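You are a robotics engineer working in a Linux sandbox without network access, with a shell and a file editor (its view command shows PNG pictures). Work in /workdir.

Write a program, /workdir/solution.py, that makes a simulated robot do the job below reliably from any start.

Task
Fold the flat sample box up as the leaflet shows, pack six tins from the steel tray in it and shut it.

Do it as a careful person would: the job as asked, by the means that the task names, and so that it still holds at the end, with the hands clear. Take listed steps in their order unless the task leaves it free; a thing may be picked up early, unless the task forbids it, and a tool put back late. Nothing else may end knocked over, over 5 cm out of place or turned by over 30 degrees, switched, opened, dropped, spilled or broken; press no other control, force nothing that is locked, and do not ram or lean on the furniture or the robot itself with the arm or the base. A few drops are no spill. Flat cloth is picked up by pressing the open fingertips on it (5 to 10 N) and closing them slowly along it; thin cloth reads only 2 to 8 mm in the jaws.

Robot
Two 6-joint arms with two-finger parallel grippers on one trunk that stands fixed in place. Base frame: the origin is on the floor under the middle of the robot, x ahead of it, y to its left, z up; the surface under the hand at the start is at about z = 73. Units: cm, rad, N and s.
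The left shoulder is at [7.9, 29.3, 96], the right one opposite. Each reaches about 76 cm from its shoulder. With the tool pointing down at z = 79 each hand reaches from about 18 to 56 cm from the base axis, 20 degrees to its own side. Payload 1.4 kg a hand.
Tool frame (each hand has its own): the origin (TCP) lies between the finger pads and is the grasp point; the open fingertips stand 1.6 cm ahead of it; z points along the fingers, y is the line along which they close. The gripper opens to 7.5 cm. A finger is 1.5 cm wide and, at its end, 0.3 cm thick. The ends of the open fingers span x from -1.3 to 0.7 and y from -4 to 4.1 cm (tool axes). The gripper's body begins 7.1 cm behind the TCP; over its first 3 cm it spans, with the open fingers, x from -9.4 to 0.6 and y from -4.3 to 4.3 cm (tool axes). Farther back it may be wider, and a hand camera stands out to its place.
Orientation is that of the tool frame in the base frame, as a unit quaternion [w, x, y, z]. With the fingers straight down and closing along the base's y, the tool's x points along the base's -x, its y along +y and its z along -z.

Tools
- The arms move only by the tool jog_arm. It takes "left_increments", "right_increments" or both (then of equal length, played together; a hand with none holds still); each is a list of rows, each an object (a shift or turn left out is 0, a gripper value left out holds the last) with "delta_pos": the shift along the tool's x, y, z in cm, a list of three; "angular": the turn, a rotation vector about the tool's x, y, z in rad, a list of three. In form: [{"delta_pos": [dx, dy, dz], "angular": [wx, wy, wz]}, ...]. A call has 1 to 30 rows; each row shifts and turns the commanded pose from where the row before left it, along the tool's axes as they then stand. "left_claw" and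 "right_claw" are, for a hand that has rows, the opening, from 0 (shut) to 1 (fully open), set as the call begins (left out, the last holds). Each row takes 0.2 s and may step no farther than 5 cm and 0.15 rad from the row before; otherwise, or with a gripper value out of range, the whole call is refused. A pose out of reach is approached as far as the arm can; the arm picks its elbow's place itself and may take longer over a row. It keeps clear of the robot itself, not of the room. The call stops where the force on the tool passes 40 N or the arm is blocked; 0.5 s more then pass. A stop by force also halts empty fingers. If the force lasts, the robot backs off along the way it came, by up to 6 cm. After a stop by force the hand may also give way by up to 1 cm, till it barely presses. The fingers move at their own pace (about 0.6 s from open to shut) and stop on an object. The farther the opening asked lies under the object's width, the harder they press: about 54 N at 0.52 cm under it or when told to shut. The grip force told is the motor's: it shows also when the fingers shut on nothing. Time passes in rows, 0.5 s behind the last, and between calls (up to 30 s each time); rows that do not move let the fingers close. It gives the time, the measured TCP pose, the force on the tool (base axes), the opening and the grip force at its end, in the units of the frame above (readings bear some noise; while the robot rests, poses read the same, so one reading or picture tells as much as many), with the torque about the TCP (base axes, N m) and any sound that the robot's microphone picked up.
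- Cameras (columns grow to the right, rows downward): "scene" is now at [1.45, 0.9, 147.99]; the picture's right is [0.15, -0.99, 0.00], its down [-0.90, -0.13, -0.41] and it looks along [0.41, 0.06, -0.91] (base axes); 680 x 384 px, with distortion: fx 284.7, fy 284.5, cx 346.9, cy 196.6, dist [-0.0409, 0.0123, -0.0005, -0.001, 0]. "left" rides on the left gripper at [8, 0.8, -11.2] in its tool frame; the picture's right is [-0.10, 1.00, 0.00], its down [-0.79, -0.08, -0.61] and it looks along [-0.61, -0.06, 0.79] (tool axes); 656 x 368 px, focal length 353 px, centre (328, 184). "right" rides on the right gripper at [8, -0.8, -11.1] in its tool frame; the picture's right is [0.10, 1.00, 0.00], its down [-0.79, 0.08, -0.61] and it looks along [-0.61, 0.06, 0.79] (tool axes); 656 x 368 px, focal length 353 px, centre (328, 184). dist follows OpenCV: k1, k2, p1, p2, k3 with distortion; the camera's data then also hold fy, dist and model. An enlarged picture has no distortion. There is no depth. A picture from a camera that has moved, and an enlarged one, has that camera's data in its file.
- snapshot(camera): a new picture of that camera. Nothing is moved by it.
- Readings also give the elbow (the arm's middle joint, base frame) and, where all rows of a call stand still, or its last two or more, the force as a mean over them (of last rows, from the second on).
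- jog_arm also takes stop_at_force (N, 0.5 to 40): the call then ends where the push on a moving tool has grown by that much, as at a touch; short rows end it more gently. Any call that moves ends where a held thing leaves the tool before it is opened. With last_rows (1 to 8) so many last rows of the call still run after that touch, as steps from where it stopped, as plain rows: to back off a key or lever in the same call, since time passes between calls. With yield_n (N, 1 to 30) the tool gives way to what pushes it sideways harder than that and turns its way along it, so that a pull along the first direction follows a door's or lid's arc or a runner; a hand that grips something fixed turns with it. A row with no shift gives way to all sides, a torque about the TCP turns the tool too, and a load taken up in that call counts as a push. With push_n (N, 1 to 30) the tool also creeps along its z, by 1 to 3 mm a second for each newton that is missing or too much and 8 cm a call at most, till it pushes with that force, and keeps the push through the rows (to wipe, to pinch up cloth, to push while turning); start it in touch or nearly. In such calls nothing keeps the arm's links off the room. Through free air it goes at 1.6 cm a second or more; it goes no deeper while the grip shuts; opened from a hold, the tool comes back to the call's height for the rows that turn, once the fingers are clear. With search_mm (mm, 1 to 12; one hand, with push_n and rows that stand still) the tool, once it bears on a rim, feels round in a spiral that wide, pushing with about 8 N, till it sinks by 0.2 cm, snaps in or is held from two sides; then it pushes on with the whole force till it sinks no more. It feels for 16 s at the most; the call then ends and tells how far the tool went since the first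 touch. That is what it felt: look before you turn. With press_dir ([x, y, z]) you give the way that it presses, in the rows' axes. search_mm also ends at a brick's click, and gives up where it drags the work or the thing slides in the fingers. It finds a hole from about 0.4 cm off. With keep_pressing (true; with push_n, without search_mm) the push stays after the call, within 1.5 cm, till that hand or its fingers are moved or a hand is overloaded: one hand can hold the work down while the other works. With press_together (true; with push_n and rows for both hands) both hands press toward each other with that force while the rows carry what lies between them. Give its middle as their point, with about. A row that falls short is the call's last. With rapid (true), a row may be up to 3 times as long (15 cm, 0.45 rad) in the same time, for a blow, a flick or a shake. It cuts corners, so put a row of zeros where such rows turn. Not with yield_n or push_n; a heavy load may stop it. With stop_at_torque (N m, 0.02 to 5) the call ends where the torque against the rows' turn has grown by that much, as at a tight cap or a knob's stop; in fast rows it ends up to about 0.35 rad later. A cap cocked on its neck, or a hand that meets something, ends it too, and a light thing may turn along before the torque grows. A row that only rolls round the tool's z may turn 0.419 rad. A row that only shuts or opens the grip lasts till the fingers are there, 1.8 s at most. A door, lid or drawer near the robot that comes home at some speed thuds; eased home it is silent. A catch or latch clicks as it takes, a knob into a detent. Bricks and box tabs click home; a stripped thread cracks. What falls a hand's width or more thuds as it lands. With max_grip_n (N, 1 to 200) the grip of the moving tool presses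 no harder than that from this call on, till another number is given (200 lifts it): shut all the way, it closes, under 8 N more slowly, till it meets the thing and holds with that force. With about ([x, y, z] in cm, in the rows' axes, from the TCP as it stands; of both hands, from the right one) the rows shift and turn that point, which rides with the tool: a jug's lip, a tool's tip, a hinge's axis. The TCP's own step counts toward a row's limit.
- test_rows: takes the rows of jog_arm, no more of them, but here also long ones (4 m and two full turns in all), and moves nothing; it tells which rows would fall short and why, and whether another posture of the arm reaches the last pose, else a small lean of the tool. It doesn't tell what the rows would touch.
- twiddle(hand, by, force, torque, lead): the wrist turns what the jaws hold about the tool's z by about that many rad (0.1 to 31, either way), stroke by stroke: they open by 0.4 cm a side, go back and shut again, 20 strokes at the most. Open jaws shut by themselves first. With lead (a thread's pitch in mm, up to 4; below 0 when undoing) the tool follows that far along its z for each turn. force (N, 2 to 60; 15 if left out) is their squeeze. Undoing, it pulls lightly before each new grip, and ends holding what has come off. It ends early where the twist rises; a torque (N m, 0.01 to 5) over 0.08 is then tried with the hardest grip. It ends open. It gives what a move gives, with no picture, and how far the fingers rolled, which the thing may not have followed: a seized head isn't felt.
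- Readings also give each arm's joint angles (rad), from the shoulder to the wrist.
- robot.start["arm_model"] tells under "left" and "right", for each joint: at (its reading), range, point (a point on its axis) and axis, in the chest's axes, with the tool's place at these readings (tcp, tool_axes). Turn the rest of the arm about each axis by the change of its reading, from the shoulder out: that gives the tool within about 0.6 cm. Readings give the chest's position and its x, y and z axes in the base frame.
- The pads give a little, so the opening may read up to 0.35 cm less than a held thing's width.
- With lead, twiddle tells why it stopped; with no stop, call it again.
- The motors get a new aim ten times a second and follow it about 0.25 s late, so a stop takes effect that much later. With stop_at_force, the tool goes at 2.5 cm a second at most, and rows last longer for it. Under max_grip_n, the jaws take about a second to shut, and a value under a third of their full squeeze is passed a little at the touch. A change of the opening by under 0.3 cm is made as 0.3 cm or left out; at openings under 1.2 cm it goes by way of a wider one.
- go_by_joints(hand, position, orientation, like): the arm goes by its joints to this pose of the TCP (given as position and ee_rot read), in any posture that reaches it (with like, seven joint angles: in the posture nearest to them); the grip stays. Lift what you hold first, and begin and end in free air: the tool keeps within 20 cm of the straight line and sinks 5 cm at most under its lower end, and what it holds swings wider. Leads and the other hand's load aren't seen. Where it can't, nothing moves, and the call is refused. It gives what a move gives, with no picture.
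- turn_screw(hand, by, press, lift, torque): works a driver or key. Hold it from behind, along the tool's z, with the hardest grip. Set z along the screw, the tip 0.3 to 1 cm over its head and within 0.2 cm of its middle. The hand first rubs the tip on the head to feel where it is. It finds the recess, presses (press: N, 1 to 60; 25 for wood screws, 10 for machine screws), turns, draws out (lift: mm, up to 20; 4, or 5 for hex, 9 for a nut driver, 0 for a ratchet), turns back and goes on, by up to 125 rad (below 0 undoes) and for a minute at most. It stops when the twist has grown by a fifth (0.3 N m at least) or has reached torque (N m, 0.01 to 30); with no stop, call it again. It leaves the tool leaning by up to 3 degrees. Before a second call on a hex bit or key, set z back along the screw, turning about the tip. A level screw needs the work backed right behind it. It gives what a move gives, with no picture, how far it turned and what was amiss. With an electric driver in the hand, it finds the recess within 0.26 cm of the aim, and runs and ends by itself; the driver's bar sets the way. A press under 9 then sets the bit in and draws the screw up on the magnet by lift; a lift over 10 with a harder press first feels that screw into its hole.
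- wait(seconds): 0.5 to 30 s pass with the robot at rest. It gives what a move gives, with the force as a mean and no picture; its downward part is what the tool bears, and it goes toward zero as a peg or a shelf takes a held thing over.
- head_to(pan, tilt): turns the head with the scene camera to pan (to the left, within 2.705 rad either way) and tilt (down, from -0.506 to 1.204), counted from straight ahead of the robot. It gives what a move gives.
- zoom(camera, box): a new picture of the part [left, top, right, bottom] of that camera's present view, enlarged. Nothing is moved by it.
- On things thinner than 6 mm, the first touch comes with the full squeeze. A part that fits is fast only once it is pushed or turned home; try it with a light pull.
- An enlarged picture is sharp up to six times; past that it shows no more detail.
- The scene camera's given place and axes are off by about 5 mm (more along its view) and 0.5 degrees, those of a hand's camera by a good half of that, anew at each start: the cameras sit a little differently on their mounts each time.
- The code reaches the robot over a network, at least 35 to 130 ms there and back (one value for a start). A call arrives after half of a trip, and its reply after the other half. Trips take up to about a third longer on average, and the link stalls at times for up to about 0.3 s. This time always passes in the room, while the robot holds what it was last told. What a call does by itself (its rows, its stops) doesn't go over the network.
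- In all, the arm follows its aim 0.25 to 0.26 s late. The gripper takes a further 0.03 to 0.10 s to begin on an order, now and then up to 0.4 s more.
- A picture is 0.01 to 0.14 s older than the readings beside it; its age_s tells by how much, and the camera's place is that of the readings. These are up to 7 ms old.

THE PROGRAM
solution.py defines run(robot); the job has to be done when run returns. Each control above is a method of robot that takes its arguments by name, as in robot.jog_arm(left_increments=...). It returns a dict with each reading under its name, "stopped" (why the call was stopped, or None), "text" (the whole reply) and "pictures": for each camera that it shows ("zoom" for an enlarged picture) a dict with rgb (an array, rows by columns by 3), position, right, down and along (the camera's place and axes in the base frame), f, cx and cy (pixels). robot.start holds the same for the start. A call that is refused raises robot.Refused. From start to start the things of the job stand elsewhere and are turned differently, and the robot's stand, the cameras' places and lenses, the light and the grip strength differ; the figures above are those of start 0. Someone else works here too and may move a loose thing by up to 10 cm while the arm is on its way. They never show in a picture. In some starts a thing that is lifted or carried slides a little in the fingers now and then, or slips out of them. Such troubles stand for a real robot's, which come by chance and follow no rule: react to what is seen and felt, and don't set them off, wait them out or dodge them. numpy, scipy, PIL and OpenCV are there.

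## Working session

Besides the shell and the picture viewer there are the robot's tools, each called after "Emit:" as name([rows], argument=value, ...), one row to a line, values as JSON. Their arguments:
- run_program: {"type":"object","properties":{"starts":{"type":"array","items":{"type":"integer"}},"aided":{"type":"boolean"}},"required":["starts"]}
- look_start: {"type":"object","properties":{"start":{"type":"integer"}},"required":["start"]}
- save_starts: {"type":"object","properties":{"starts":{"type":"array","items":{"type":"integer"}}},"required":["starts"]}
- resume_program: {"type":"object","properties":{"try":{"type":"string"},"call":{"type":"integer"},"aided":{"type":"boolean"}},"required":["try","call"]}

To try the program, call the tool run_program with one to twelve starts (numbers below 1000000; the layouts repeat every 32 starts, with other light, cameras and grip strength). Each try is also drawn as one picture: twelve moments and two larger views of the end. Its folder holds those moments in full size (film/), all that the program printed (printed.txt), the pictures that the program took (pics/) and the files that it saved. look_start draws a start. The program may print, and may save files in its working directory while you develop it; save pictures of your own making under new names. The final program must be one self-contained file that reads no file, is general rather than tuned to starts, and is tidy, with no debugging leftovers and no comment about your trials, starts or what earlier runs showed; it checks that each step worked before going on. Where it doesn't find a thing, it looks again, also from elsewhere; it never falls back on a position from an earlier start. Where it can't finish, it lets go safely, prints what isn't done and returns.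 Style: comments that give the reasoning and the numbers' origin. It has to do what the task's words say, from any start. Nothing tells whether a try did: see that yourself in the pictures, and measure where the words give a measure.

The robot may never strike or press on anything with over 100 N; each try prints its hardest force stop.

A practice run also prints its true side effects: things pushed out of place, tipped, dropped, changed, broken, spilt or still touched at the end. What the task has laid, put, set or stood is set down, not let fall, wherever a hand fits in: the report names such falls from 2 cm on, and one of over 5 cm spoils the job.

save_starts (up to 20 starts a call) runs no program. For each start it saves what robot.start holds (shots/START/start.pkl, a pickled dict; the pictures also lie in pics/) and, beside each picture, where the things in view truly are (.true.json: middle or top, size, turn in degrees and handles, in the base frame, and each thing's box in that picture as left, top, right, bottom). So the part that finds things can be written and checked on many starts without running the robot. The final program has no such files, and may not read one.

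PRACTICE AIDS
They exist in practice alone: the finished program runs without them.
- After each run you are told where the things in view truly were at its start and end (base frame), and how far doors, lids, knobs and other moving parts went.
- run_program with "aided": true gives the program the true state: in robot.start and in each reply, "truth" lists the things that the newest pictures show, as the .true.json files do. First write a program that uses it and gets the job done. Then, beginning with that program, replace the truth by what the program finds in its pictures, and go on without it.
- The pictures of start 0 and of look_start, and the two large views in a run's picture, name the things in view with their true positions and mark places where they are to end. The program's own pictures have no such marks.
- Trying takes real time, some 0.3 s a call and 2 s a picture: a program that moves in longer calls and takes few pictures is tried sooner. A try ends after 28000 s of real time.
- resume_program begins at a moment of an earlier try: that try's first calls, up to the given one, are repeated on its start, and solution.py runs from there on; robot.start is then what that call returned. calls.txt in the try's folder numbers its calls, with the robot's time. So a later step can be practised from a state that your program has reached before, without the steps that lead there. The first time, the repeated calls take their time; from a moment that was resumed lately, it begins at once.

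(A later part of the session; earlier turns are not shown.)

```bash
cd /workdir; ls dev dev/src; wc -l dev/src/*; cat dev/src/a_geom.py dev/src/b_card.py dev/src/c_view.py
```

```text
dev:
an1.py
an2.py
an3.py
e1.py
e10.py
e11.py
e12.py
e13.py
e14.py
e15.py
e16.py
e17.py
e18.py
e19.py
e2.py
e20.py
e3.py
e4.py
e5.py
e6.py
e7.py
e8.py
e9.py
edge.py
fitc.py
fitk.py
g.sh
kin.py
l.sh
lab.py
lib0.py
lib1.py
load.py
mk.sh
mont.py
old_wings.txt
pinch.py
plan1.py
plan10.py
plan2.py
plan3.py
plan4.py
plan5.py
plan6.py
plan7.py
plan8.py
plan9.py
reach.py
rect.py
replay.py
res.py
resume.py
selfc.py
selfc2.py
selfc3.py
src
src_bak_054
summ.py
t.py
tins.py
top.py
tops.py
why.py

dev/src:
a_geom.py
b_card.py
c_view.py
d_arm.py
e_world.py
e_yfind.py
e_zroom.py
f_rig.py
h_skills.py
i_tins.py
   57 dev/src/a_geom.py
  117 dev/src/b_card.py
  145 dev/src/c_view.py
  101 dev/src/d_arm.py
  194 dev/src/e_world.py
  113 dev/src/e_yfind.py
  161 dev/src/e_zroom.py
  213 dev/src/f_rig.py
  536 dev/src/h_skills.py
  115 dev/src/i_tins.py
 1752 total
from contextlib import suppress
from itertools import permutations, product

import cv2
import numpy as np
from scipy.optimize import linear_sum_assignment
from scipy.spatial.distance import cdist
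from scipy.spatial.transform import Rotation

X, Y, Z = np.eye(3)
rad, deg = np.radians, np.degrees


def unit(v):
    v = np.asarray(v, float)
    return v / np.linalg.norm(v, axis=-1, keepdims=True)


def rot(v):
    """Rotation matrix of a rotation vector."""
    angle = float(np.linalg.norm(v))
    if angle < 1e-12:
        return np.eye(3)
    x, y, z = np.asarray(v) / angle
    k = np.array([[0, -z, y], [z, 0, -x], [-y, x, 0]])
    return np.eye(3) + np.sin(angle) * k + (1 - np.cos(angle)) * k @ k


def rotvec(m):
    return Rotation.from_matrix(m).as_rotvec()


def frame(r=np.eye(3), p=(0, 0, 0)):
    t = np.eye(4)
    t[:3, :3], t[:3, 3] = r, p
    return t


def inverse(t):
    return frame(t[:3, :3].T, -t[:3, :3].T @ t[:3, 3])


def apply(t, points):
    return np.asarray(points, float) @ t[:3, :3].T + t[:3, 3]


def turn_about(point, v):
    """The rigid motion that turns by the rotation vector v about a point."""
    r = rot(v)
    return frame(r, point - r @ point)


def axes(z, x_hint):
    """Tool axes with the fingers along z and x as near to x_hint as can be."""
    z = unit(z)
    x = unit(x_hint - z * (z @ np.asarray(x_hint, float)))
    return np.column_stack([x, np.cross(z, x), z])


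# ---------------------------------------------------------------- the card
# Box frame: the origin is under the middle of the floor panel, v (its y) runs
# toward the front wall, u (its x) toward the "far" side, z up. The net was
# measured in rectified, enlarged pictures of the flat box (cm).
CARD = 0.3
SIDE_U, SIDE_TOP = 9.65, 14.62
EAR_V, WALL_V = 7.33, 7.66
RIM_V, INNER_V, INNER_END = 12.56, 13.24, 17.9
WING_U, FLAP_V, FLAP_END = 9.21, -26.9, -31.1
TIN_RADIUS, TIN_HEIGHT = 2.3, 2.2


class Slab:
    """A convex outline between two heights."""

    def __init__(self, outline, low, high):
        self.outline, self.low, self.high = np.array(outline, float), low, high
        self.ends = np.roll(self.outline, -1, axis=0)
        along = unit(self.ends - self.outline)
        area = np.sum(self.outline[:, 0] * self.ends[:, 1] - self.outline[:, 1] * self.ends[:, 0])
        self.normals = np.sign(area) * np.column_stack([along[:, 1], -along[:, 0]])
        self.offsets = np.sum(self.outline * self.normals, 1)

    def outside(self, points):
        """How far points lie outside the outline."""
        return (points[..., :2] @ self.normals.T - self.offsets).max(-1)

    def distance(self, points):
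        side, over = self.outside(points), np.maximum(self.low - points[..., 2], points[..., 2] - self.high)
        return np.where((side > 0) & (over > 0), np.hypot(side, over), np.maximum(side, over))


class Drum(Slab):
    """The body of a tin that stands upright."""

    def __init__(self, middle):
        self.middle, self.low, self.high = middle, middle[2] - TIN_HEIGHT / 2, middle[2] + TIN_HEIGHT / 2

    def outside(self, points):
        return np.linalg.norm(points[..., :2] - self.middle[:2], axis=-1) - TIN_RADIUS

    def corners(self):
        return np.array([self.middle + rot(Z * angle) @ [TIN_RADIUS + 0.2, 0, z * TIN_HEIGHT / 2]
                         for angle in rad(np.arange(0, 360, 30)) for z in (1, -1)])


class Panel(Slab):
    """A rigid piece of the net, hinged to its parent along a crease."""

    def __init__(self, parent, pivot, outward, outline, creases):
        super().__init__(outline, 0, CARD)
        self.parent = parent
        self.pivot = np.array([*pivot, CARD / 2])
        self.outward = np.array([*outward, 0.0])
        self.axis = np.cross(self.outward, Z)  # a positive turn lifts the panel
        self.cuts = [cut for i, cut in enumerate(zip(self.outline, self.ends, self.normals)) if i not in creases]


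def build_net():
    def band(w0, v0, w1, v1):
        return [(w0, v0), (w1, v1), (-w1, v1), (-w0, v0)]

    net = {"floor": Panel(None, (0, 0), (1, 0), band(SIDE_U, -WALL_V, SIDE_U, WALL_V), (0, 1, 2, 3))}
    net["front"] = Panel("floor", (0, WALL_V), (0, 1), band(9.87, WALL_V, 9.87, RIM_V), (1, 3))
    net["rim"] = Panel("front", (0, RIM_V), (0, 1), band(9.45, RIM_V, 9.4, INNER_V), (1, 3))
    net["inner"] = Panel("rim", (0, INNER_V), (0, 1), band(9.4, INNER_V, 9.08, INNER_END), (1, 3))
    net["back"] = Panel("floor", (0, -WALL_V), (0, -1), band(9.72, -WALL_V, 9.72, -RIM_V), (1, 3))
    net["lid"] = Panel("back", (0, -RIM_V), (0, -1), band(9.3, -RIM_V, 9.3, FLAP_V), (0, 1, 2, 3))
    net["flap"] = Panel("lid", (0, FLAP_V), (0, -1), band(8.7, FLAP_V, 7.72, FLAP_END), (3,))
    wing = [(WING_U, -13.35), (10.1, -13.55), (10.7, -13.95), (11.8, -15.05), (12.6, -16.3),
            (13.35, -17.8), (13.35, -24.75), (WING_U, -26.45)]
    for name, s in (("far", 1), ("near", -1)):
        side = [(SIDE_U, -EAR_V), (SIDE_TOP, -EAR_V), (SIDE_TOP, EAR_V), (SIDE_U, EAR_V)]
        net[name] = Panel("floor", (s * SIDE_U, 0), (s, 0), np.multiply(side, (s, 1)), (0, 2, 3))
        ear = [(10.05, EAR_V), (14.43, EAR_V), (14.43, 11.15), (13.4, 13.15), (10.05, 13.15)]
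        for end, e in (("front", 1), ("back", -1)):
            net[f"{name} {end} ear"] = Panel(name, (0, e * EAR_V), (0, e), np.multiply(ear, (s, e)), (0,))
        net[f"{name} wing"] = Panel("lid", (s * WING_U, 0), (s, 0), np.multiply(wing, (s, 1)), (7,))
    # The inner wall's free edge carries two tabs, and the floor two slots for them.
    for a, b, v in ((-9.08, -7.3, INNER_END), (-6.9, -3.8, 18.2), (-3.4, 3.4, INNER_END),
                    (3.8, 6.9, 18.2), (7.3, 9.08, INNER_END)):
        net["inner"].cuts.append((np.array([a, v]), np.array([b, v]), np.array([0.0, 1.0])))
    for s in (1, -1):
        for v, n in ((6.7, 1.0), (7.2, -1.0)):
            net["floor"].cuts.append((np.array([s * 3.7, v]), np.array([s * 7.0, v]), np.array([0.0, n])))
    return net


NET = build_net()
CREASES = [name for name in NET if name != "floor"]


def panel_frames(angles, base=np.eye(4)):
    """For each panel, the motion that takes it from the flat net to its place."""
    frames = {"floor": base}
    for name in CREASES:
        panel = NET[name]
        frames[name] = frames[panel.parent] @ turn_about(panel.pivot, rad(angles.get(name, 0.0)) * panel.axis)
    return frames


def cut_samples(pitch=0.5):
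    """Points on the cut edges, on both faces: panel, place, outward direction, face's normal."""
    rows = []
    for k, panel in enumerate(NET.values()):
        for a, b, n in panel.cuts:
            count = max(1, int(np.linalg.norm(b - a) / pitch))
            for t in (np.arange(count) + 0.5) / count:
                for z, face in ((CARD, 1), (0, -1)):
                    rows.append([k, *(a + t * (b - a)), z, *n, 0, 0, 0, face])
    rows = np.array(rows)
    return rows[:, 0].astype(int), rows[:, 1:4], rows[:, 4:7], rows[:, 7:10]


CUT_PANEL, CUT_POINT, CUT_OUT, CUT_FACE = cut_samples()


# ---------------------------------------------------------------- pictures
class View:
    """One picture, with its camera's pose (camera to base) and lens."""

    def __init__(self, camera, picture):
        self.camera = camera
        self.rgb = np.asarray(picture["rgb"], np.float32)
        r = np.column_stack([picture["right"], picture["down"], picture["along"]])
        self.pose = frame(Rotation.from_matrix(r).as_matrix(), picture["position"])
        self.focal = np.array([picture["f"], picture.get("fy", picture["f"])])
        self.centre = np.array([picture["cx"], picture["cy"]]) - 0.5  # as array indices
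        self.dist = np.array(picture.get("dist", np.zeros(5)), float)
        self.size = np.array(self.rgb.shape[1::-1])
        smooth = cv2.GaussianBlur(self.rgb, (0, 0), 0.7)
        # Green minus red is linear in a mixed pixel, so it places an edge truly;
        # divided by the brightness it tells card (0.2) from wood (-0.07) and greys (0).
        self.excess = smooth[..., 1] - smooth[..., 0]
        self.level = smooth[..., 1] + smooth[..., 0] + 10
        self.hidden = self.bare = np.zeros(self.excess.shape, np.uint8)  # for the card, and for the tins

    def project(self, points, pose=None):
        local = apply(inverse(self.pose if pose is None else pose), points)
        xy = np.clip(local[..., :2] / np.maximum(local[..., 2:], 1e-2), -3, 3)
        if self.dist.any():
            k1, k2, p1, p2, k3 = self.dist
            x, y = xy[..., 0], xy[..., 1]
            r2 = x * x + y * y
            gain = 1 + r2 * (k1 + r2 * (k2 + r2 * k3))
            xy = np.stack([x * gain + 2 * p1 * x * y + p2 * (r2 + 2 * x * x),
                           y * gain + p1 * (r2 + 2 * y * y) + 2 * p2 * x * y], -1)
        return xy * self.focal + self.centre

    def onto_plane(self, pixels, height):
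        """Where the rays through these pixels meet a level plane."""
        xy = (np.asarray(pixels, float).reshape(-1, 2) - self.centre) / self.focal
        if self.dist.any():
            xy = cv2.undistortPoints(xy[:, None], np.eye(3), self.dist)[:, 0]
        rays = np.column_stack([xy, np.ones(len(xy))]) @ self.pose[:3, :3].T
        eye = self.pose[:3, 3]
        return eye + rays * ((height - eye[2]) / np.minimum(rays[:, 2:], -1e-3))

    @staticmethod
    def sample(image, pixels):
        at = np.asarray(pixels, np.float32)
        flat = at.reshape(-1, at.shape[-2], 2)
        values = cv2.remap(image, flat[..., 0], flat[..., 1], cv2.INTER_LINEAR, borderMode=cv2.BORDER_REPLICATE)
        return values.reshape(at.shape[:-1] + image.shape[2:])

    def shows(self, pixels, mask=None):
        inside = np.all((pixels > 3) & (pixels < self.size - 4), -1)
        index = np.clip(pixels, 0, self.size - 1).astype(int)
        return inside & ((self.hidden if mask is None else mask)[index[..., 1], index[..., 0]] == 0)

    def green(self, pixels):
        return self.sample(self.excess, pixels) > GREEN * self.sample(self.level, pixels)

    def hide(self, points, pose=None, grow=0):
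        """Mark the picture of a convex body, given by its corners, as not telling anything."""
        local = apply(inverse(self.pose if pose is None else pose), points)
        if (local[:, 2] > 1).sum() >= 3:
            hull = cv2.convexHull(self.project(points[local[:, 2] > 1], pose).astype(np.int32))
            cv2.fillConvexPoly(self.hidden, hull, 1)
            if grow:
                cv2.polylines(self.hidden, [hull], True, 1, 2 * grow)


GREEN = 0.09  # between the card's 0.2 and the 0.04 that a colour cast gives to grey


def first_panel_hit(frames, eye, targets):
    """For rays from the eye through the targets: the nearest panel's share of the way (inf: none)."""
    nearest = np.full(len(targets), np.inf)
    for name, panel in NET.items():
        back = inverse(frames[name])
        start, rays = apply(back, eye), (targets - eye) @ back[:3, :3].T
        face = CARD if start[2] > CARD / 2 else 0.0
        share = (face - start[2]) / np.where(np.abs(rays[:, 2]) < 1e-9, 1e-9, rays[:, 2])
        hit = (share > 0) & (panel.outside(start + share[:, None] * rays) < 0)
        nearest = np.where(hit, np.minimum(nearest, share), nearest)
    return nearest


def place_cuts(frames, index):
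    stack = np.array(list(frames[name] for name in NET))[CUT_PANEL[index]]
    turn = stack[:, :3, :3]
    return [np.einsum("nij,nj->ni", turn, CUT_POINT[index]) + stack[:, :3, 3],
            np.einsum("nij,nj->ni", turn, CUT_OUT[index]), np.einsum("nij,nj->ni", turn, CUT_FACE[index])]


def visible_cuts(view, pose, frames):
    """The cut edges at which this view should show green turning into something else.

    Gives their indices, pixels and outward directions in the picture. The cut
    itself is brown, so an edge shows against other card too if the cut faces the eye.
    """
    index = np.arange(len(CUT_PANEL))
    points, out, face = place_cuts(frames, index)
    eye = pose[:3, 3]
    sight = unit(eye - points)
    pixels = view.project(points, pose)
    keep = (np.sum(face * sight, 1) > 0.12) & view.shows(pixels)
    index, points, out, face, sight, pixels = (a[keep] for a in (index, points, out, face, sight, pixels))
    along = unit(view.project(points + 0.05 * np.cross(out, face), pose) - pixels + 1e-9)
    normal = np.column_stack([along[:, 1], -along[:, 0]])
    normal *= np.sign(np.sum(normal * (view.project(points + 0.05 * out, pose) - pixels), 1))[:, None]
    distance = np.linalg.norm(eye - points, axis=1)
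    pixel_size = distance / view.focal[0]
    unblocked = first_panel_hit(frames, eye, points - 0.1 * out) > 1 - 0.25 / distance
    cut_shows = CARD * np.sum(out * sight, 1) > 1.6 * pixel_size
    beside = points + (normal @ pose[:3, :2].T) * np.maximum(3 * pixel_size, 0.12)[:, None]
    on_table = np.isinf(first_panel_hit(frames, eye, beside))
    keep = unblocked & (cut_shows | on_table)
    return index[keep], pixels[keep], normal[keep]


def edge_strength(view, pixels, normal, reach):
    """Along each normal, at every pixel within reach: how clearly green ends there (0 to 1)."""
    steps = np.arange(-reach - 3, reach + 4)
    line = pixels[:, None] + steps[None, :, None] * normal[:, None]
    excess, level = view.sample(view.excess, line), view.sample(view.level, line)
    inner = (excess[:, :-6] + excess[:, 1:-5]) / (level[:, :-6] + level[:, 1:-5])
    fall = (excess[:, 2:-4] - excess[:, 4:-2]) / np.minimum(level[:, 1:-5], 400)
    outer = np.minimum(excess[:, 4:-2] / level[:, 4:-2], excess[:, 5:-1] / level[:, 5:-1])
    good = (inner > GREEN) & (outer < 0.7 * inner) & view.shows(line[:, 1:-5]) & view.shows(line[:, 5:-1])
    return np.where(good, np.maximum(fall, 0), 0.0)


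def find_edges(view, pixels, normal, reach):
    """The nearest clear end of the green along each normal, each within its reach: pixels, or nan."""
    if not len(pixels):
        return np.zeros(0)
    widest = int(np.ceil(reach.max())) + 1
    strength = edge_strength(view, pixels, normal, widest)
    peak = (strength[:, 1:-1] >= strength[:, :-2]) & (strength[:, 1:-1] >= strength[:, 2:]) & (strength[:, 1:-1] > 0.035)
    offsets = np.arange(-widest + 1, widest)
    share = np.abs(offsets) / reach[:, None]
    merit = np.where(peak & (share <= 1), np.minimum(strength[:, 1:-1], 0.1) * np.exp(-2 * share ** 2), 0)
    best = merit.argmax(1)
    rows = np.arange(len(best))
    a, b, c = strength[rows, best], strength[rows, best + 1], strength[rows, best + 2]
    fine = np.where((a > 0) & (c > 0), 0.5 * (a - c) / np.minimum(a - 2 * b + c, -1e-6), 0)
    return np.where(merit.max(1) > 0, offsets[best] + fine, np.nan)
```

```bash
cd /workdir; cat dev/src/d_arm.py dev/src/e_world.py dev/src/e_yfind.py
```

```text
# ---------------------------------------------------------------- the arms
# Link sizes (cm) and joint ranges (rad) are those of robot.start["arm_model"].
# The left arm is the mirror image of the right one.
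SIGN = {"left": -1, "right": 1}
SHOULDER_OUT, SHOULDER_Z, UPPER_ARM, FOREARM, FOREARM_BEND, WRIST_LINK = 2.0, 96.0, 26.4, 25.22, 0.2403, 7.39
WRIST_TO_TCP = np.array([4.41, 0.0, 16.63])
JOINT_LOW = np.array([-2.583, -1.536, 0.035, -1.536, 0.035, -2.059])
JOINT_HIGH = np.array([3.019, 2.059, 3.054, 1.536, 3.107, 2.059])


def arm_base(hand):
    return np.array([6.0, -30.0 * SIGN[hand], 0.0])


def arm_chain(hand, q):
    """The tool's pose for six joint angles, and each joint's point and axis."""
    s = SIGN[hand]
    plane = rot(Z * s * q[0])
    out, across = plane[:, 0], plane[:, 1]
    points = [arm_base(hand), arm_base(hand) + SHOULDER_OUT * out + SHOULDER_Z * Z]
    for length, slope in ((UPPER_ARM, q[1]), (FOREARM, q[1] + q[2] - FOREARM_BEND), (WRIST_LINK, sum(q[1:4]))):
        points.append(points[-1] + length * (np.sin(slope) * out + np.cos(slope) * Z))
    wrist = plane @ rot(Y * sum(q[1:4])) @ rot(X * s * (q[4] - np.pi / 2))
    r = wrist @ rot(Z * s * q[5])
    joint_axes = [s * Z, across, across, across, s * wrist[:, 0], s * wrist[:, 2]]
    return frame(r, points[-1] + r @ WRIST_TO_TCP), np.array(points + points[-1:]), np.array(joint_axes)


def arm_angles(hand, poses):
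    """Elbow-up joint angles for tool poses (any number), and the room left to the nearest joint limit."""
    s = SIGN[hand]
    r = poses[..., :3, :3]
    wrist = poses[..., :3, 3] - r @ WRIST_TO_TCP - arm_base(hand)
    bearing = np.arctan2(wrist[..., 1], wrist[..., 0])
    c, n = np.cos(bearing)[..., None], np.sin(bearing)[..., None]
    out, across = c * r[..., 0, :] + n * r[..., 1, :], c * r[..., 1, :] - n * r[..., 0, :]
    pitch = np.arctan2(out[..., 2], r[..., 2, 2]) % (2 * np.pi)
    far = np.hypot(wrist[..., 0], wrist[..., 1]) - SHOULDER_OUT - WRIST_LINK * np.sin(pitch)
    up = wrist[..., 2] - SHOULDER_Z - WRIST_LINK * np.cos(pitch)
    cosine = (far ** 2 + up ** 2 - UPPER_ARM ** 2 - FOREARM ** 2) / (2 * UPPER_ARM * FOREARM)
    bend = np.arccos(np.clip(cosine, -1, 1))
    lean = np.arctan2(far, up) - np.arctan2(FOREARM * np.sin(bend), UPPER_ARM + FOREARM * np.cos(bend))
    q = np.stack([s * bearing, lean, bend + FOREARM_BEND, pitch - lean - bend - FOREARM_BEND,
                  np.pi / 2 - s * np.arcsin(np.clip(across[..., 2], -1, 1)),
                  s * np.arctan2(across[..., 0], across[..., 1])], -1)
    room = np.minimum(q - JOINT_LOW, JOINT_HIGH - q).min(-1)
    return q, np.minimum(room, np.where(cosine < 1, 0.5 * bend - 0.1, -0.1 - 3 * (cosine - 1)))


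# The hand in its tool frame, from the robot's description and its outline in the
# hand cameras. A finger's cross sections: z, x from, x to, thickness.
FINGER = ((1.6, -0.6, 0.7, 0.28), (-1.4, -4.1, 0.7, 0.8), (-6.2, -9.4, 0.7, 2.5))
TIP, OPEN = 1.6, 7.5  # the fingertips' lead over the TCP, and the widest opening


def box_corners(x, y, z):
    return np.array([[a, b, c] for a in x for b in y for c in z], float)


def finger_pieces(opening):
    """The corners of each finger's two convex halves."""
    pieces = []
    for side in (1, -1):
        rings = [box_corners((x0, x1), side * (opening / 2 + np.array([0, thick])), (z,)) for z, x0, x1, thick in FINGER]
        pieces += [np.vstack(rings[:2]), np.vstack(rings[1:])]
    return pieces


def hand_pieces(opening):
    half = max(4.6, opening / 2 + 2.6)
    return finger_pieces(opening) + [box_corners((-9.4, 0.9), (-half, half), (-6.4, -10.1))]


WRIST_PIECES = [box_corners((-7.6, -1.2), (-3.2, 3.2), (-10, -20)),  # the gripper's motor
                box_corners((5.5, 10.8), (-3, 3), (-10, -14.8)),  # the camera
                box_corners((-2, 7), (-1.3, 1.3), (-12, -15))]  # its stalk


def link_piece(a, b, radius):
    return np.vstack([p + box_corners(*[(-radius, radius)] * 3) * 0.85 for p in (a, b)])


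def arm_pieces(hand, q, opening):
    """Convex pieces that cover the whole arm, in the base frame."""
    tool, points, _ = arm_chain(hand, q)
    links = [link_piece(a, b, r) for a, b, r in zip(points[1:4], points[2:5], (6, 5, 4.5))]
    return [apply(tool, piece) for piece in hand_pieces(opening) + WRIST_PIECES] + links


def sag(hand, q):
    """How far the joints give under the arm's weight, beyond their mean (degrees).

    Hand-camera views of a known object give 0.25 and 0.6 degrees per N m at the
    elbow and the wrist; the masses (kg) need only be rough for that.
    """
    tool, points, joint_axes = arm_chain(hand, q)
    loads = ((1.0, (points[2] + points[3]) / 2), (0.4, points[4]), (0.8, apply(tool, [-3.5, 0, -10])))
    torque = [sum(0.0981 * m * joint_axes[j] @ np.cross(at - points[j], -Z) for m, at in loads[j - 2:]) for j in (2, 3)]
    return np.array([0, 0, 0.25 * (torque[0] - 4.0), 0.6 * (torque[1] - 0.7), 0, 0])


# ---------------------------------------------------------------- what is where
TABLE_Z = 73.0
HANDS = ("left", "right")


def blocks(**sizes):
    ends = np.cumsum(list(sizes.values()))
    return {name: np.arange(end - size, end) for (name, size), end in zip(sizes.items(), ends)}


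# The state, in cm and degrees. A joint truly stands at its reading plus a fixed
# offset plus a small play that changes as it moves; a mount is a camera's error.
SLOT = blocks(box=6, creases=len(CREASES), scene_mount=6, left_offset=6, left_play=6, left_mount=6,
              right_offset=6, right_play=6, right_mount=6)
SLOT.update({name: SLOT["creases"][[k]] for k, name in enumerate(CREASES)})
PLAY = np.array([0.12, 0.12, 0.15, 0.3, 0.3, 0.2])
# The hand cameras' places in their tool frames; the pictures' own are noisy.
LENS = {hand: frame(Rotation.from_matrix(np.array([[0.098 * s, -0.787, -0.609], [0.995, 0.078 * s, 0.059 * s],
                                                   [0, -0.612, 0.791]])).as_matrix(), [8.0, -0.79 * s, -11.2])
        for hand, s in SIGN.items()}


def carried_by(crease):
    """For each panel: does it turn with this crease?"""
    def hangs(name):
        return name is not None and (name == crease or hangs(NET[name].parent))
    return np.array([hangs(name) for name in NET])


CARRIED = {name: carried_by(name) for name in CREASES}


def twists(pose_of, x, slots):
    """How a pose moves (shift at the origin, turn) per unit of each of these state values."""
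    back, result = inverse(pose_of(x)), []
    for k in slots:
        nudged = x.copy()
        nudged[k] += 1e-4
        d = (pose_of(nudged) @ back) / 1e-4
        result.append([*d[:3, 3], d[2, 1], d[0, 2], d[1, 0]])
    return np.array(result).T


class World:
    """A Kalman filter over the box, its creases, and the errors of arms and cameras."""

    def __init__(self):
        spread = np.zeros(SLOT["right_mount"][-1] + 1)
        spread[SLOT["box"]] = 1
        spread[SLOT["creases"]] = 0.3
        spread[SLOT["scene_mount"]] = [0.5, 0.5, 0.8, 0.5, 0.5, 0.5]
        for hand in HANDS:
            spread[SLOT[hand + "_offset"]] = [1.0, 1.3, 1.5, 3.0, 2.0, 2.0]
            spread[SLOT[hand + "_play"]] = PLAY
            spread[SLOT[hand + "_mount"]] = [0.2, 0.2, 0.25, 0.3, 0.3, 0.3]
        self.x, self.cov = np.zeros(len(spread)), np.diag(spread ** 2)
        self.joints, self.opening = {}, {}

    def assume(self, name, value, spread):
        """Forget what was known of a part of the state, and take this instead."""
        slots = SLOT[name]
        self.cov[slots, :] = self.cov[:, slots] = 0
        self.cov[slots, slots] = np.square(spread)
        self.x[slots] = value

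    def doubt(self, name, spread):
        self.cov[SLOT[name], SLOT[name]] += np.square(spread)

    def spread(self, name):
        return np.sqrt(self.cov[SLOT[name], SLOT[name]])

    def put_box(self, pose, shift=0.5, turn=2.0, loose=False):
        """The box is about at this pose: flat on the table, or loose in height and tilt."""
        yaw = np.arctan2(pose[1, 0], pose[0, 0])
        tilt = deg(rotvec(rot(-Z * yaw) @ pose[:3, :3]))[:2] if loose else (0, 0)
        self.assume("box", [*pose[:2, 3], pose[2, 3] - TABLE_Z if loose else 0, *tilt, deg(yaw)],
                    [shift, shift, shift if loose else 0.03, *[turn if loose else 0.1] * 2, turn])

    def note_readings(self, reply):
        for hand in HANDS:
            q = np.delete(reply[hand + "_joint angles"], 2)
            # The play is new after about half a radian of travel.
            keep = np.exp(-np.abs(q - self.joints.get(hand, q)) / 0.5)
            slots = SLOT[hand + "_play"]
            self.x[slots] *= keep
            self.cov[slots, :] *= keep[:, None]
            self.cov[:, slots] *= keep
            self.cov[slots, slots] += PLAY ** 2 * (1 - keep ** 2)
            self.joints[hand], self.opening[hand] = q, reply[hand + "_grip_width"]

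    def box(self, x=None):
        b = (self.x if x is None else x)[SLOT["box"]]
        return frame(rot(Z * rad(b[5])) @ rot(rad([b[3], b[4], 0])), b[:3] + TABLE_Z * Z)

    def angles(self, x=None):
        return dict(zip(CREASES, (self.x if x is None else x)[SLOT["creases"]]))

    def frames(self, x=None):
        return panel_frames(self.angles(x), self.box(x))

    def joint_error(self, hand, q, x):
        return rad(x[SLOT[hand + "_offset"]] + x[SLOT[hand + "_play"]] + sag(hand, q))

    def true_joints(self, hand, x=None):
        return self.joints[hand] + self.joint_error(hand, self.joints[hand], self.x if x is None else x)

    def tool(self, hand, x=None):
        """Where the tool truly is."""
        return arm_chain(hand, self.true_joints(hand, x))[0]

    def reading_for(self, hand, pose):
        """The pose to command for the tool to be truly at this one."""
        q = arm_angles(hand, pose)[0]
        return arm_chain(hand, q - self.joint_error(hand, q, self.x))[0] @ inverse(arm_chain(hand, q)[0]) @ pose

    def pose_for(self, hand, reading):
        q = arm_angles(hand, reading)[0]
        return arm_chain(hand, q + self.joint_error(hand, q, self.x))[0] @ inverse(arm_chain(hand, q)[0]) @ reading

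    def camera(self, view, x=None):
        x = self.x if x is None else x
        mount = x[SLOT[view.camera + "_mount"]]
        if view.camera == "scene":
            return frame(rot(rad(mount[3:])) @ view.pose[:3, :3], view.pose[:3, 3] + mount[:3])
        return self.tool(view.camera, x) @ LENS[view.camera] @ frame(rot(rad(mount[3:])), mount[:3])

    def view(self, camera, picture):
        """A picture taken at the last readings, with the arms masked out."""
        view = View(camera, picture)
        pose = self.camera(view)
        for hand in HANDS:
            pieces = arm_pieces(hand, self.true_joints(hand), self.opening[hand])
            for piece in pieces[:5] if hand == camera else pieces:
                view.hide(piece, pose, grow=12 if hand == camera else 3)
        return view

    def edge_slopes(self, view, x, index, normal):
        """Pixels of these edge points, and how they move along their normals with the state."""
        frames, pose = self.frames(x), self.camera(view, x)
        points = place_cuts(frames, index)[0]
        pixels = view.project(points, pose)
        pull = np.column_stack([np.sum((view.project(points + 0.01 * e, pose) - pixels) * normal, 1) / 0.01 for e in (X, Y, Z)])
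        wrench = np.hstack([pull, np.cross(points, pull)])
        slope = np.zeros((len(index), len(x)))
        slope[:, SLOT["box"]] = wrench @ twists(self.box, x, SLOT["box"])
        for name in CREASES:
            axis = rad(frames[name][:3, :3] @ NET[name].axis)
            twist = np.r_[np.cross(apply(frames[name], NET[name].pivot), axis), axis]
            slope[:, SLOT[name][0]] = (wrench @ twist) * CARRIED[name][CUT_PANEL[index]]
        slots = np.concatenate([SLOT[key] for key in SLOT if key.startswith(view.camera + "_")])
        slope[:, slots] = -wrench @ twists(lambda at: self.camera(view, at), x, slots)
        return pixels, slope

    def fit(self, views, start=None, rounds=9):
        """Move the state till the model's cut edges lie on those seen (iterated Kalman update).

        Each edge is looked for only as far off as the state's doubt allows, and
        counts the less the farther it lies from what the others say. Gives the
        new state, its covariance, and the edge points expected and found.
        """
        x = (self.x if start is None else start).copy()
        prior = np.linalg.inv(self.cov)
        cov = self.cov
        for turn in range(rounds):
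            rows = []
            for view in views:
                index, _, normal = visible_cuts(view, self.camera(view, x), self.frames(x))
                pixels, slope = self.edge_slopes(view, x, index, normal)
                doubt = np.sqrt(np.einsum("ij,jk,ik->i", slope, cov, slope))
                reach = np.clip(2.5 * doubt + 2.5, 3, 45)
                rows.append((index, find_edges(view, pixels, normal, reach), slope, reach))
            index, offset, slope, reach = (np.concatenate(column) for column in zip(*rows))
            expected, ok = index, ~np.isnan(offset)
            index, offset, slope, reach = index[ok], offset[ok], slope[ok], reach[ok]
            step = np.zeros(len(x))
            for scale in (0.6, 0.4, 0.3, 0.25, 0.25):
                # Neighbouring points share their errors, hence a noise of over a pixel.
                trust = 1 / (1 + ((slope @ step - offset) / (scale * reach)) ** 2) ** 2 / (0.6 * reach) ** 2
                weight = prior + slope.T @ (slope * trust[:, None])
                step = np.linalg.solve(weight, prior @ (self.x - x) + slope.T @ (trust * offset))
            x += step
            cov = np.linalg.inv(weight) + self.cov * 0.25 ** (turn + 1) * (turn < rounds - 3)
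        return x, cov, expected, index[np.abs(slope @ step - offset) < 1.5]

    def update(self, views, start=None, share=0.6):
        """Take in what the views show, if enough of the expected edges are there."""
        x, cov, expected, found = self.fit(views, start)
        good = len(found) >= max(12, share * len(expected))
        if good:
            self.x, self.cov = x, (cov + cov.T) / 2
        self.expected, self.found = expected, found
        return good


# ---------------------------------------------------------------- finding things
TRAY_FLOOR = 0.4  # the tray's floor over the table
TRAY_SLOTS = 7.57 * np.array([[u, v, 0] for u in (-1, 0, 1) for v in (-0.5, 0.5)])  # where its tins stand


def top_view(view, pose, height, corner, size, pitch):
    """The pixels of a level grid (rows along x, columns along y), and the grid's points."""
    cells = np.round(np.divide(size, pitch)).astype(int)
    grid = np.dstack([np.mgrid[:cells[0], :cells[1]].transpose(1, 2, 0) * pitch + corner, np.full(cells, height)])
    return view.project(grid, pose), grid


def find_box(view, pose, angles, near, turns):
    """The box's pose by its green shape, anywhere on the table, and how well that shape fits (up to 1).

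    Standing panels are drawn as they would look at the pose near; turns are degrees from it.
    """
    pitch, half, eye = 0.5, 80, pose[:3, 3]
    pixels, grid = top_view(view, pose, TABLE_Z, (-30, -110), (150, 200), pitch)
    evidence = (np.where(view.green(pixels), 1, -1) * view.shows(pixels)).astype(np.float32)
    best = (-np.inf,)
    for turn in turns:
        box, shape = near @ frame(rot(Z * rad(turn))), np.zeros((2 * half + 1,) * 2, np.float32)
        for name, place in panel_frames(angles, box).items():
            corners = apply(place, np.insert(NET[name].outline, 2, CARD, 1))
            corners = eye + (corners - eye) * (TABLE_Z - eye[2]) / (corners[:, 2:] - eye[2])
            cv2.fillConvexPoly(shape, np.round((corners - box[:3, 3])[:, 1::-1] / pitch + half).astype(np.int32), 1)
        shape = 2 * shape - cv2.dilate(shape, np.ones((9, 9)))  # with a band of table round it
        score = cv2.matchTemplate(evidence, shape, cv2.TM_CCORR) / np.abs(shape).sum()
        row, column = np.unravel_index(score.argmax(), score.shape)
        best = max(best, (score.max(), turn, frame(box[:3, :3], grid[row + half, column + half])), key=lambda option: option[0])
    return best[2], best[0]


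def find_table_edge(view, pose, box):
    """The table's front edge: the last line short of the box at which the picture changes all along.

    Where the robot's own plate hides that edge, the plate's outline is found, which is on the safe side.
    """
    pixels, grid = top_view(view, pose, TABLE_Z, (12, -50), (box[0, 3] - 19, 75), 0.25)
    colour, plain = np.log(view.sample(view.rgb, pixels) + 8), view.shows(pixels) & ~view.green(pixels)
    both = plain[4:] & plain[:-4]
    change = (np.minimum(np.linalg.norm(colour[4:] - colour[:-4], axis=2) / 0.35, 1) * both).sum(1) / np.maximum(both.sum(1), 60)
    return grid[np.flatnonzero(change > 0.85 * change.max())[-1], 0, 0] + 0.25


def find_standing(view, pose, frames):
    """What stands behind the box, as the leaflet does: whatever is there that is not of the wood's colour.

    Each is given as a block over all of the table that it hides, as high as the leaflet (27 cm).
    """
    pitch, middle = 0.5, frames["floor"][:3, 3]
    pixels, grid = top_view(view, pose, TABLE_Z, middle[:2] + [4, -38], (36, 76), pitch)
    red, _, blue = cv2.split(np.log(cv2.GaussianBlur(view.sample(view.rgb, pixels), (0, 0), 1) + 10))
    card = np.min([NET[name].distance(apply(inverse(place), grid)) for name, place in frames.items()], 0)
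    shown = view.shows(pixels) & (card > 1)
    wood = np.median((blue - red)[shown & (card < 4)])
    other = cv2.morphologyEx((shown & (blue - red > wood + 0.16)).astype(np.uint8), cv2.MORPH_OPEN, np.ones((3, 3)))
    count, labels = cv2.connectedComponents(other)
    patches = [(grid[labels == k][:, :2], view.green(pixels)[labels == k].mean()) for k in range(1, count)]
    # The tray and the floor beside the table are pale too, but bear no green pictures of the box.
    return [Slab(cv2.convexHull(points.astype(np.float32))[:, 0], TABLE_Z, TABLE_Z + 27)
            for points, green in patches if len(points) * pitch ** 2 > 30 and green > 0.03]


def find_tray(tins, last=None):
    """The tray's pose by the rows that its tins stand in, and how many of them do; of equal ones, that nearest the last."""
    options = []
    for a, b in permutations(tins, 2):
        if abs(np.linalg.norm(b - a) - 7.57) < 0.6:
            for yaw, slot in product(np.arctan2(*(b - a)[1::-1]) + np.array([0, np.pi / 2]), TRAY_SLOTS):
                tray = frame(rot(Z * yaw), a - rot(Z * yaw) @ slot)
                misses = cdist(apply(tray, TRAY_SLOTS), tins).min(1)
                moved = 0 if last is None else cdist(apply(tray, TRAY_SLOTS), apply(last, TRAY_SLOTS)).min(1).mean()
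                options.append((np.sum(misses < 0.9), -moved - misses[misses < 0.9].mean(), tray))
    count, _, tray = max(options, key=lambda option: option[:2], default=(0, 0, last))
    return tray, count


def find_tins(view, pose, height, corner, size, pitch):
    """The middles of the tins whose lids lie at this height, best first, each with its score (0 to 1).

    A lid's cream label is 2.05 cm in radius. All the way round it has more blue than
    its gold rim, the tray, the table and the card; in shadow it still has a greater share of blue.
    """
    pixels, _ = top_view(view, pose, height, corner, size, pitch)
    shown = view.shows(pixels, view.bare).astype(np.float32)
    red, _, blue = cv2.split(np.log(cv2.GaussianBlur(view.sample(view.rgb, pixels), (0, 0), 0.6) + 10))
    cues = np.dstack([blue, blue - red])

    def at(image, radius, way):
        move = np.column_stack([np.eye(2), -radius * way[::-1] / pitch])
        return cv2.warpAffine(image, move, image.shape[1::-1])

    plain = np.dstack([cv2.morphologyEx(blue, cv2.MORPH_CLOSE, np.ones((int(0.3 / pitch) * 2 + 1,) * 2)), cues[..., 1]])  # without the print
    falls = []
    for angle in np.linspace(0, 2 * np.pi, 24, endpoint=False):
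        way = np.array([np.cos(angle), np.sin(angle)])
        inside = np.minimum(at(plain, 1.0, way), at(plain, 1.7, way))
        fall = (inside - np.minimum(at(cues, 2.2, way), at(cues, 2.2 + 2 * pitch, way))).max(-1)
        seen = np.minimum(*(at(shown, radius, way) for radius in (1.5, 2.5))) > 0.5
        falls.append(np.where(seen, np.clip(fall / 0.25, -1, 1), 0.4))
    score = cv2.GaussianBlur(np.sort(falls, 0)[:12].mean(0), (0, 0), 0.15 / pitch)
    found = []
    while score.max() > 0.5:
        cell = np.array(np.unravel_index(score.argmax(), score.shape))
        cells = np.argwhere(score > 0.9 * score.max())
        middle = cells[np.linalg.norm(cells - cell, axis=1) < 1 / pitch].mean(0)
        found.append((np.r_[corner + middle * pitch, height - TIN_HEIGHT / 2], score.max()))
        cv2.circle(score, cell[::-1].tolist(), int(4 / pitch), 0, -1)
    return found
```

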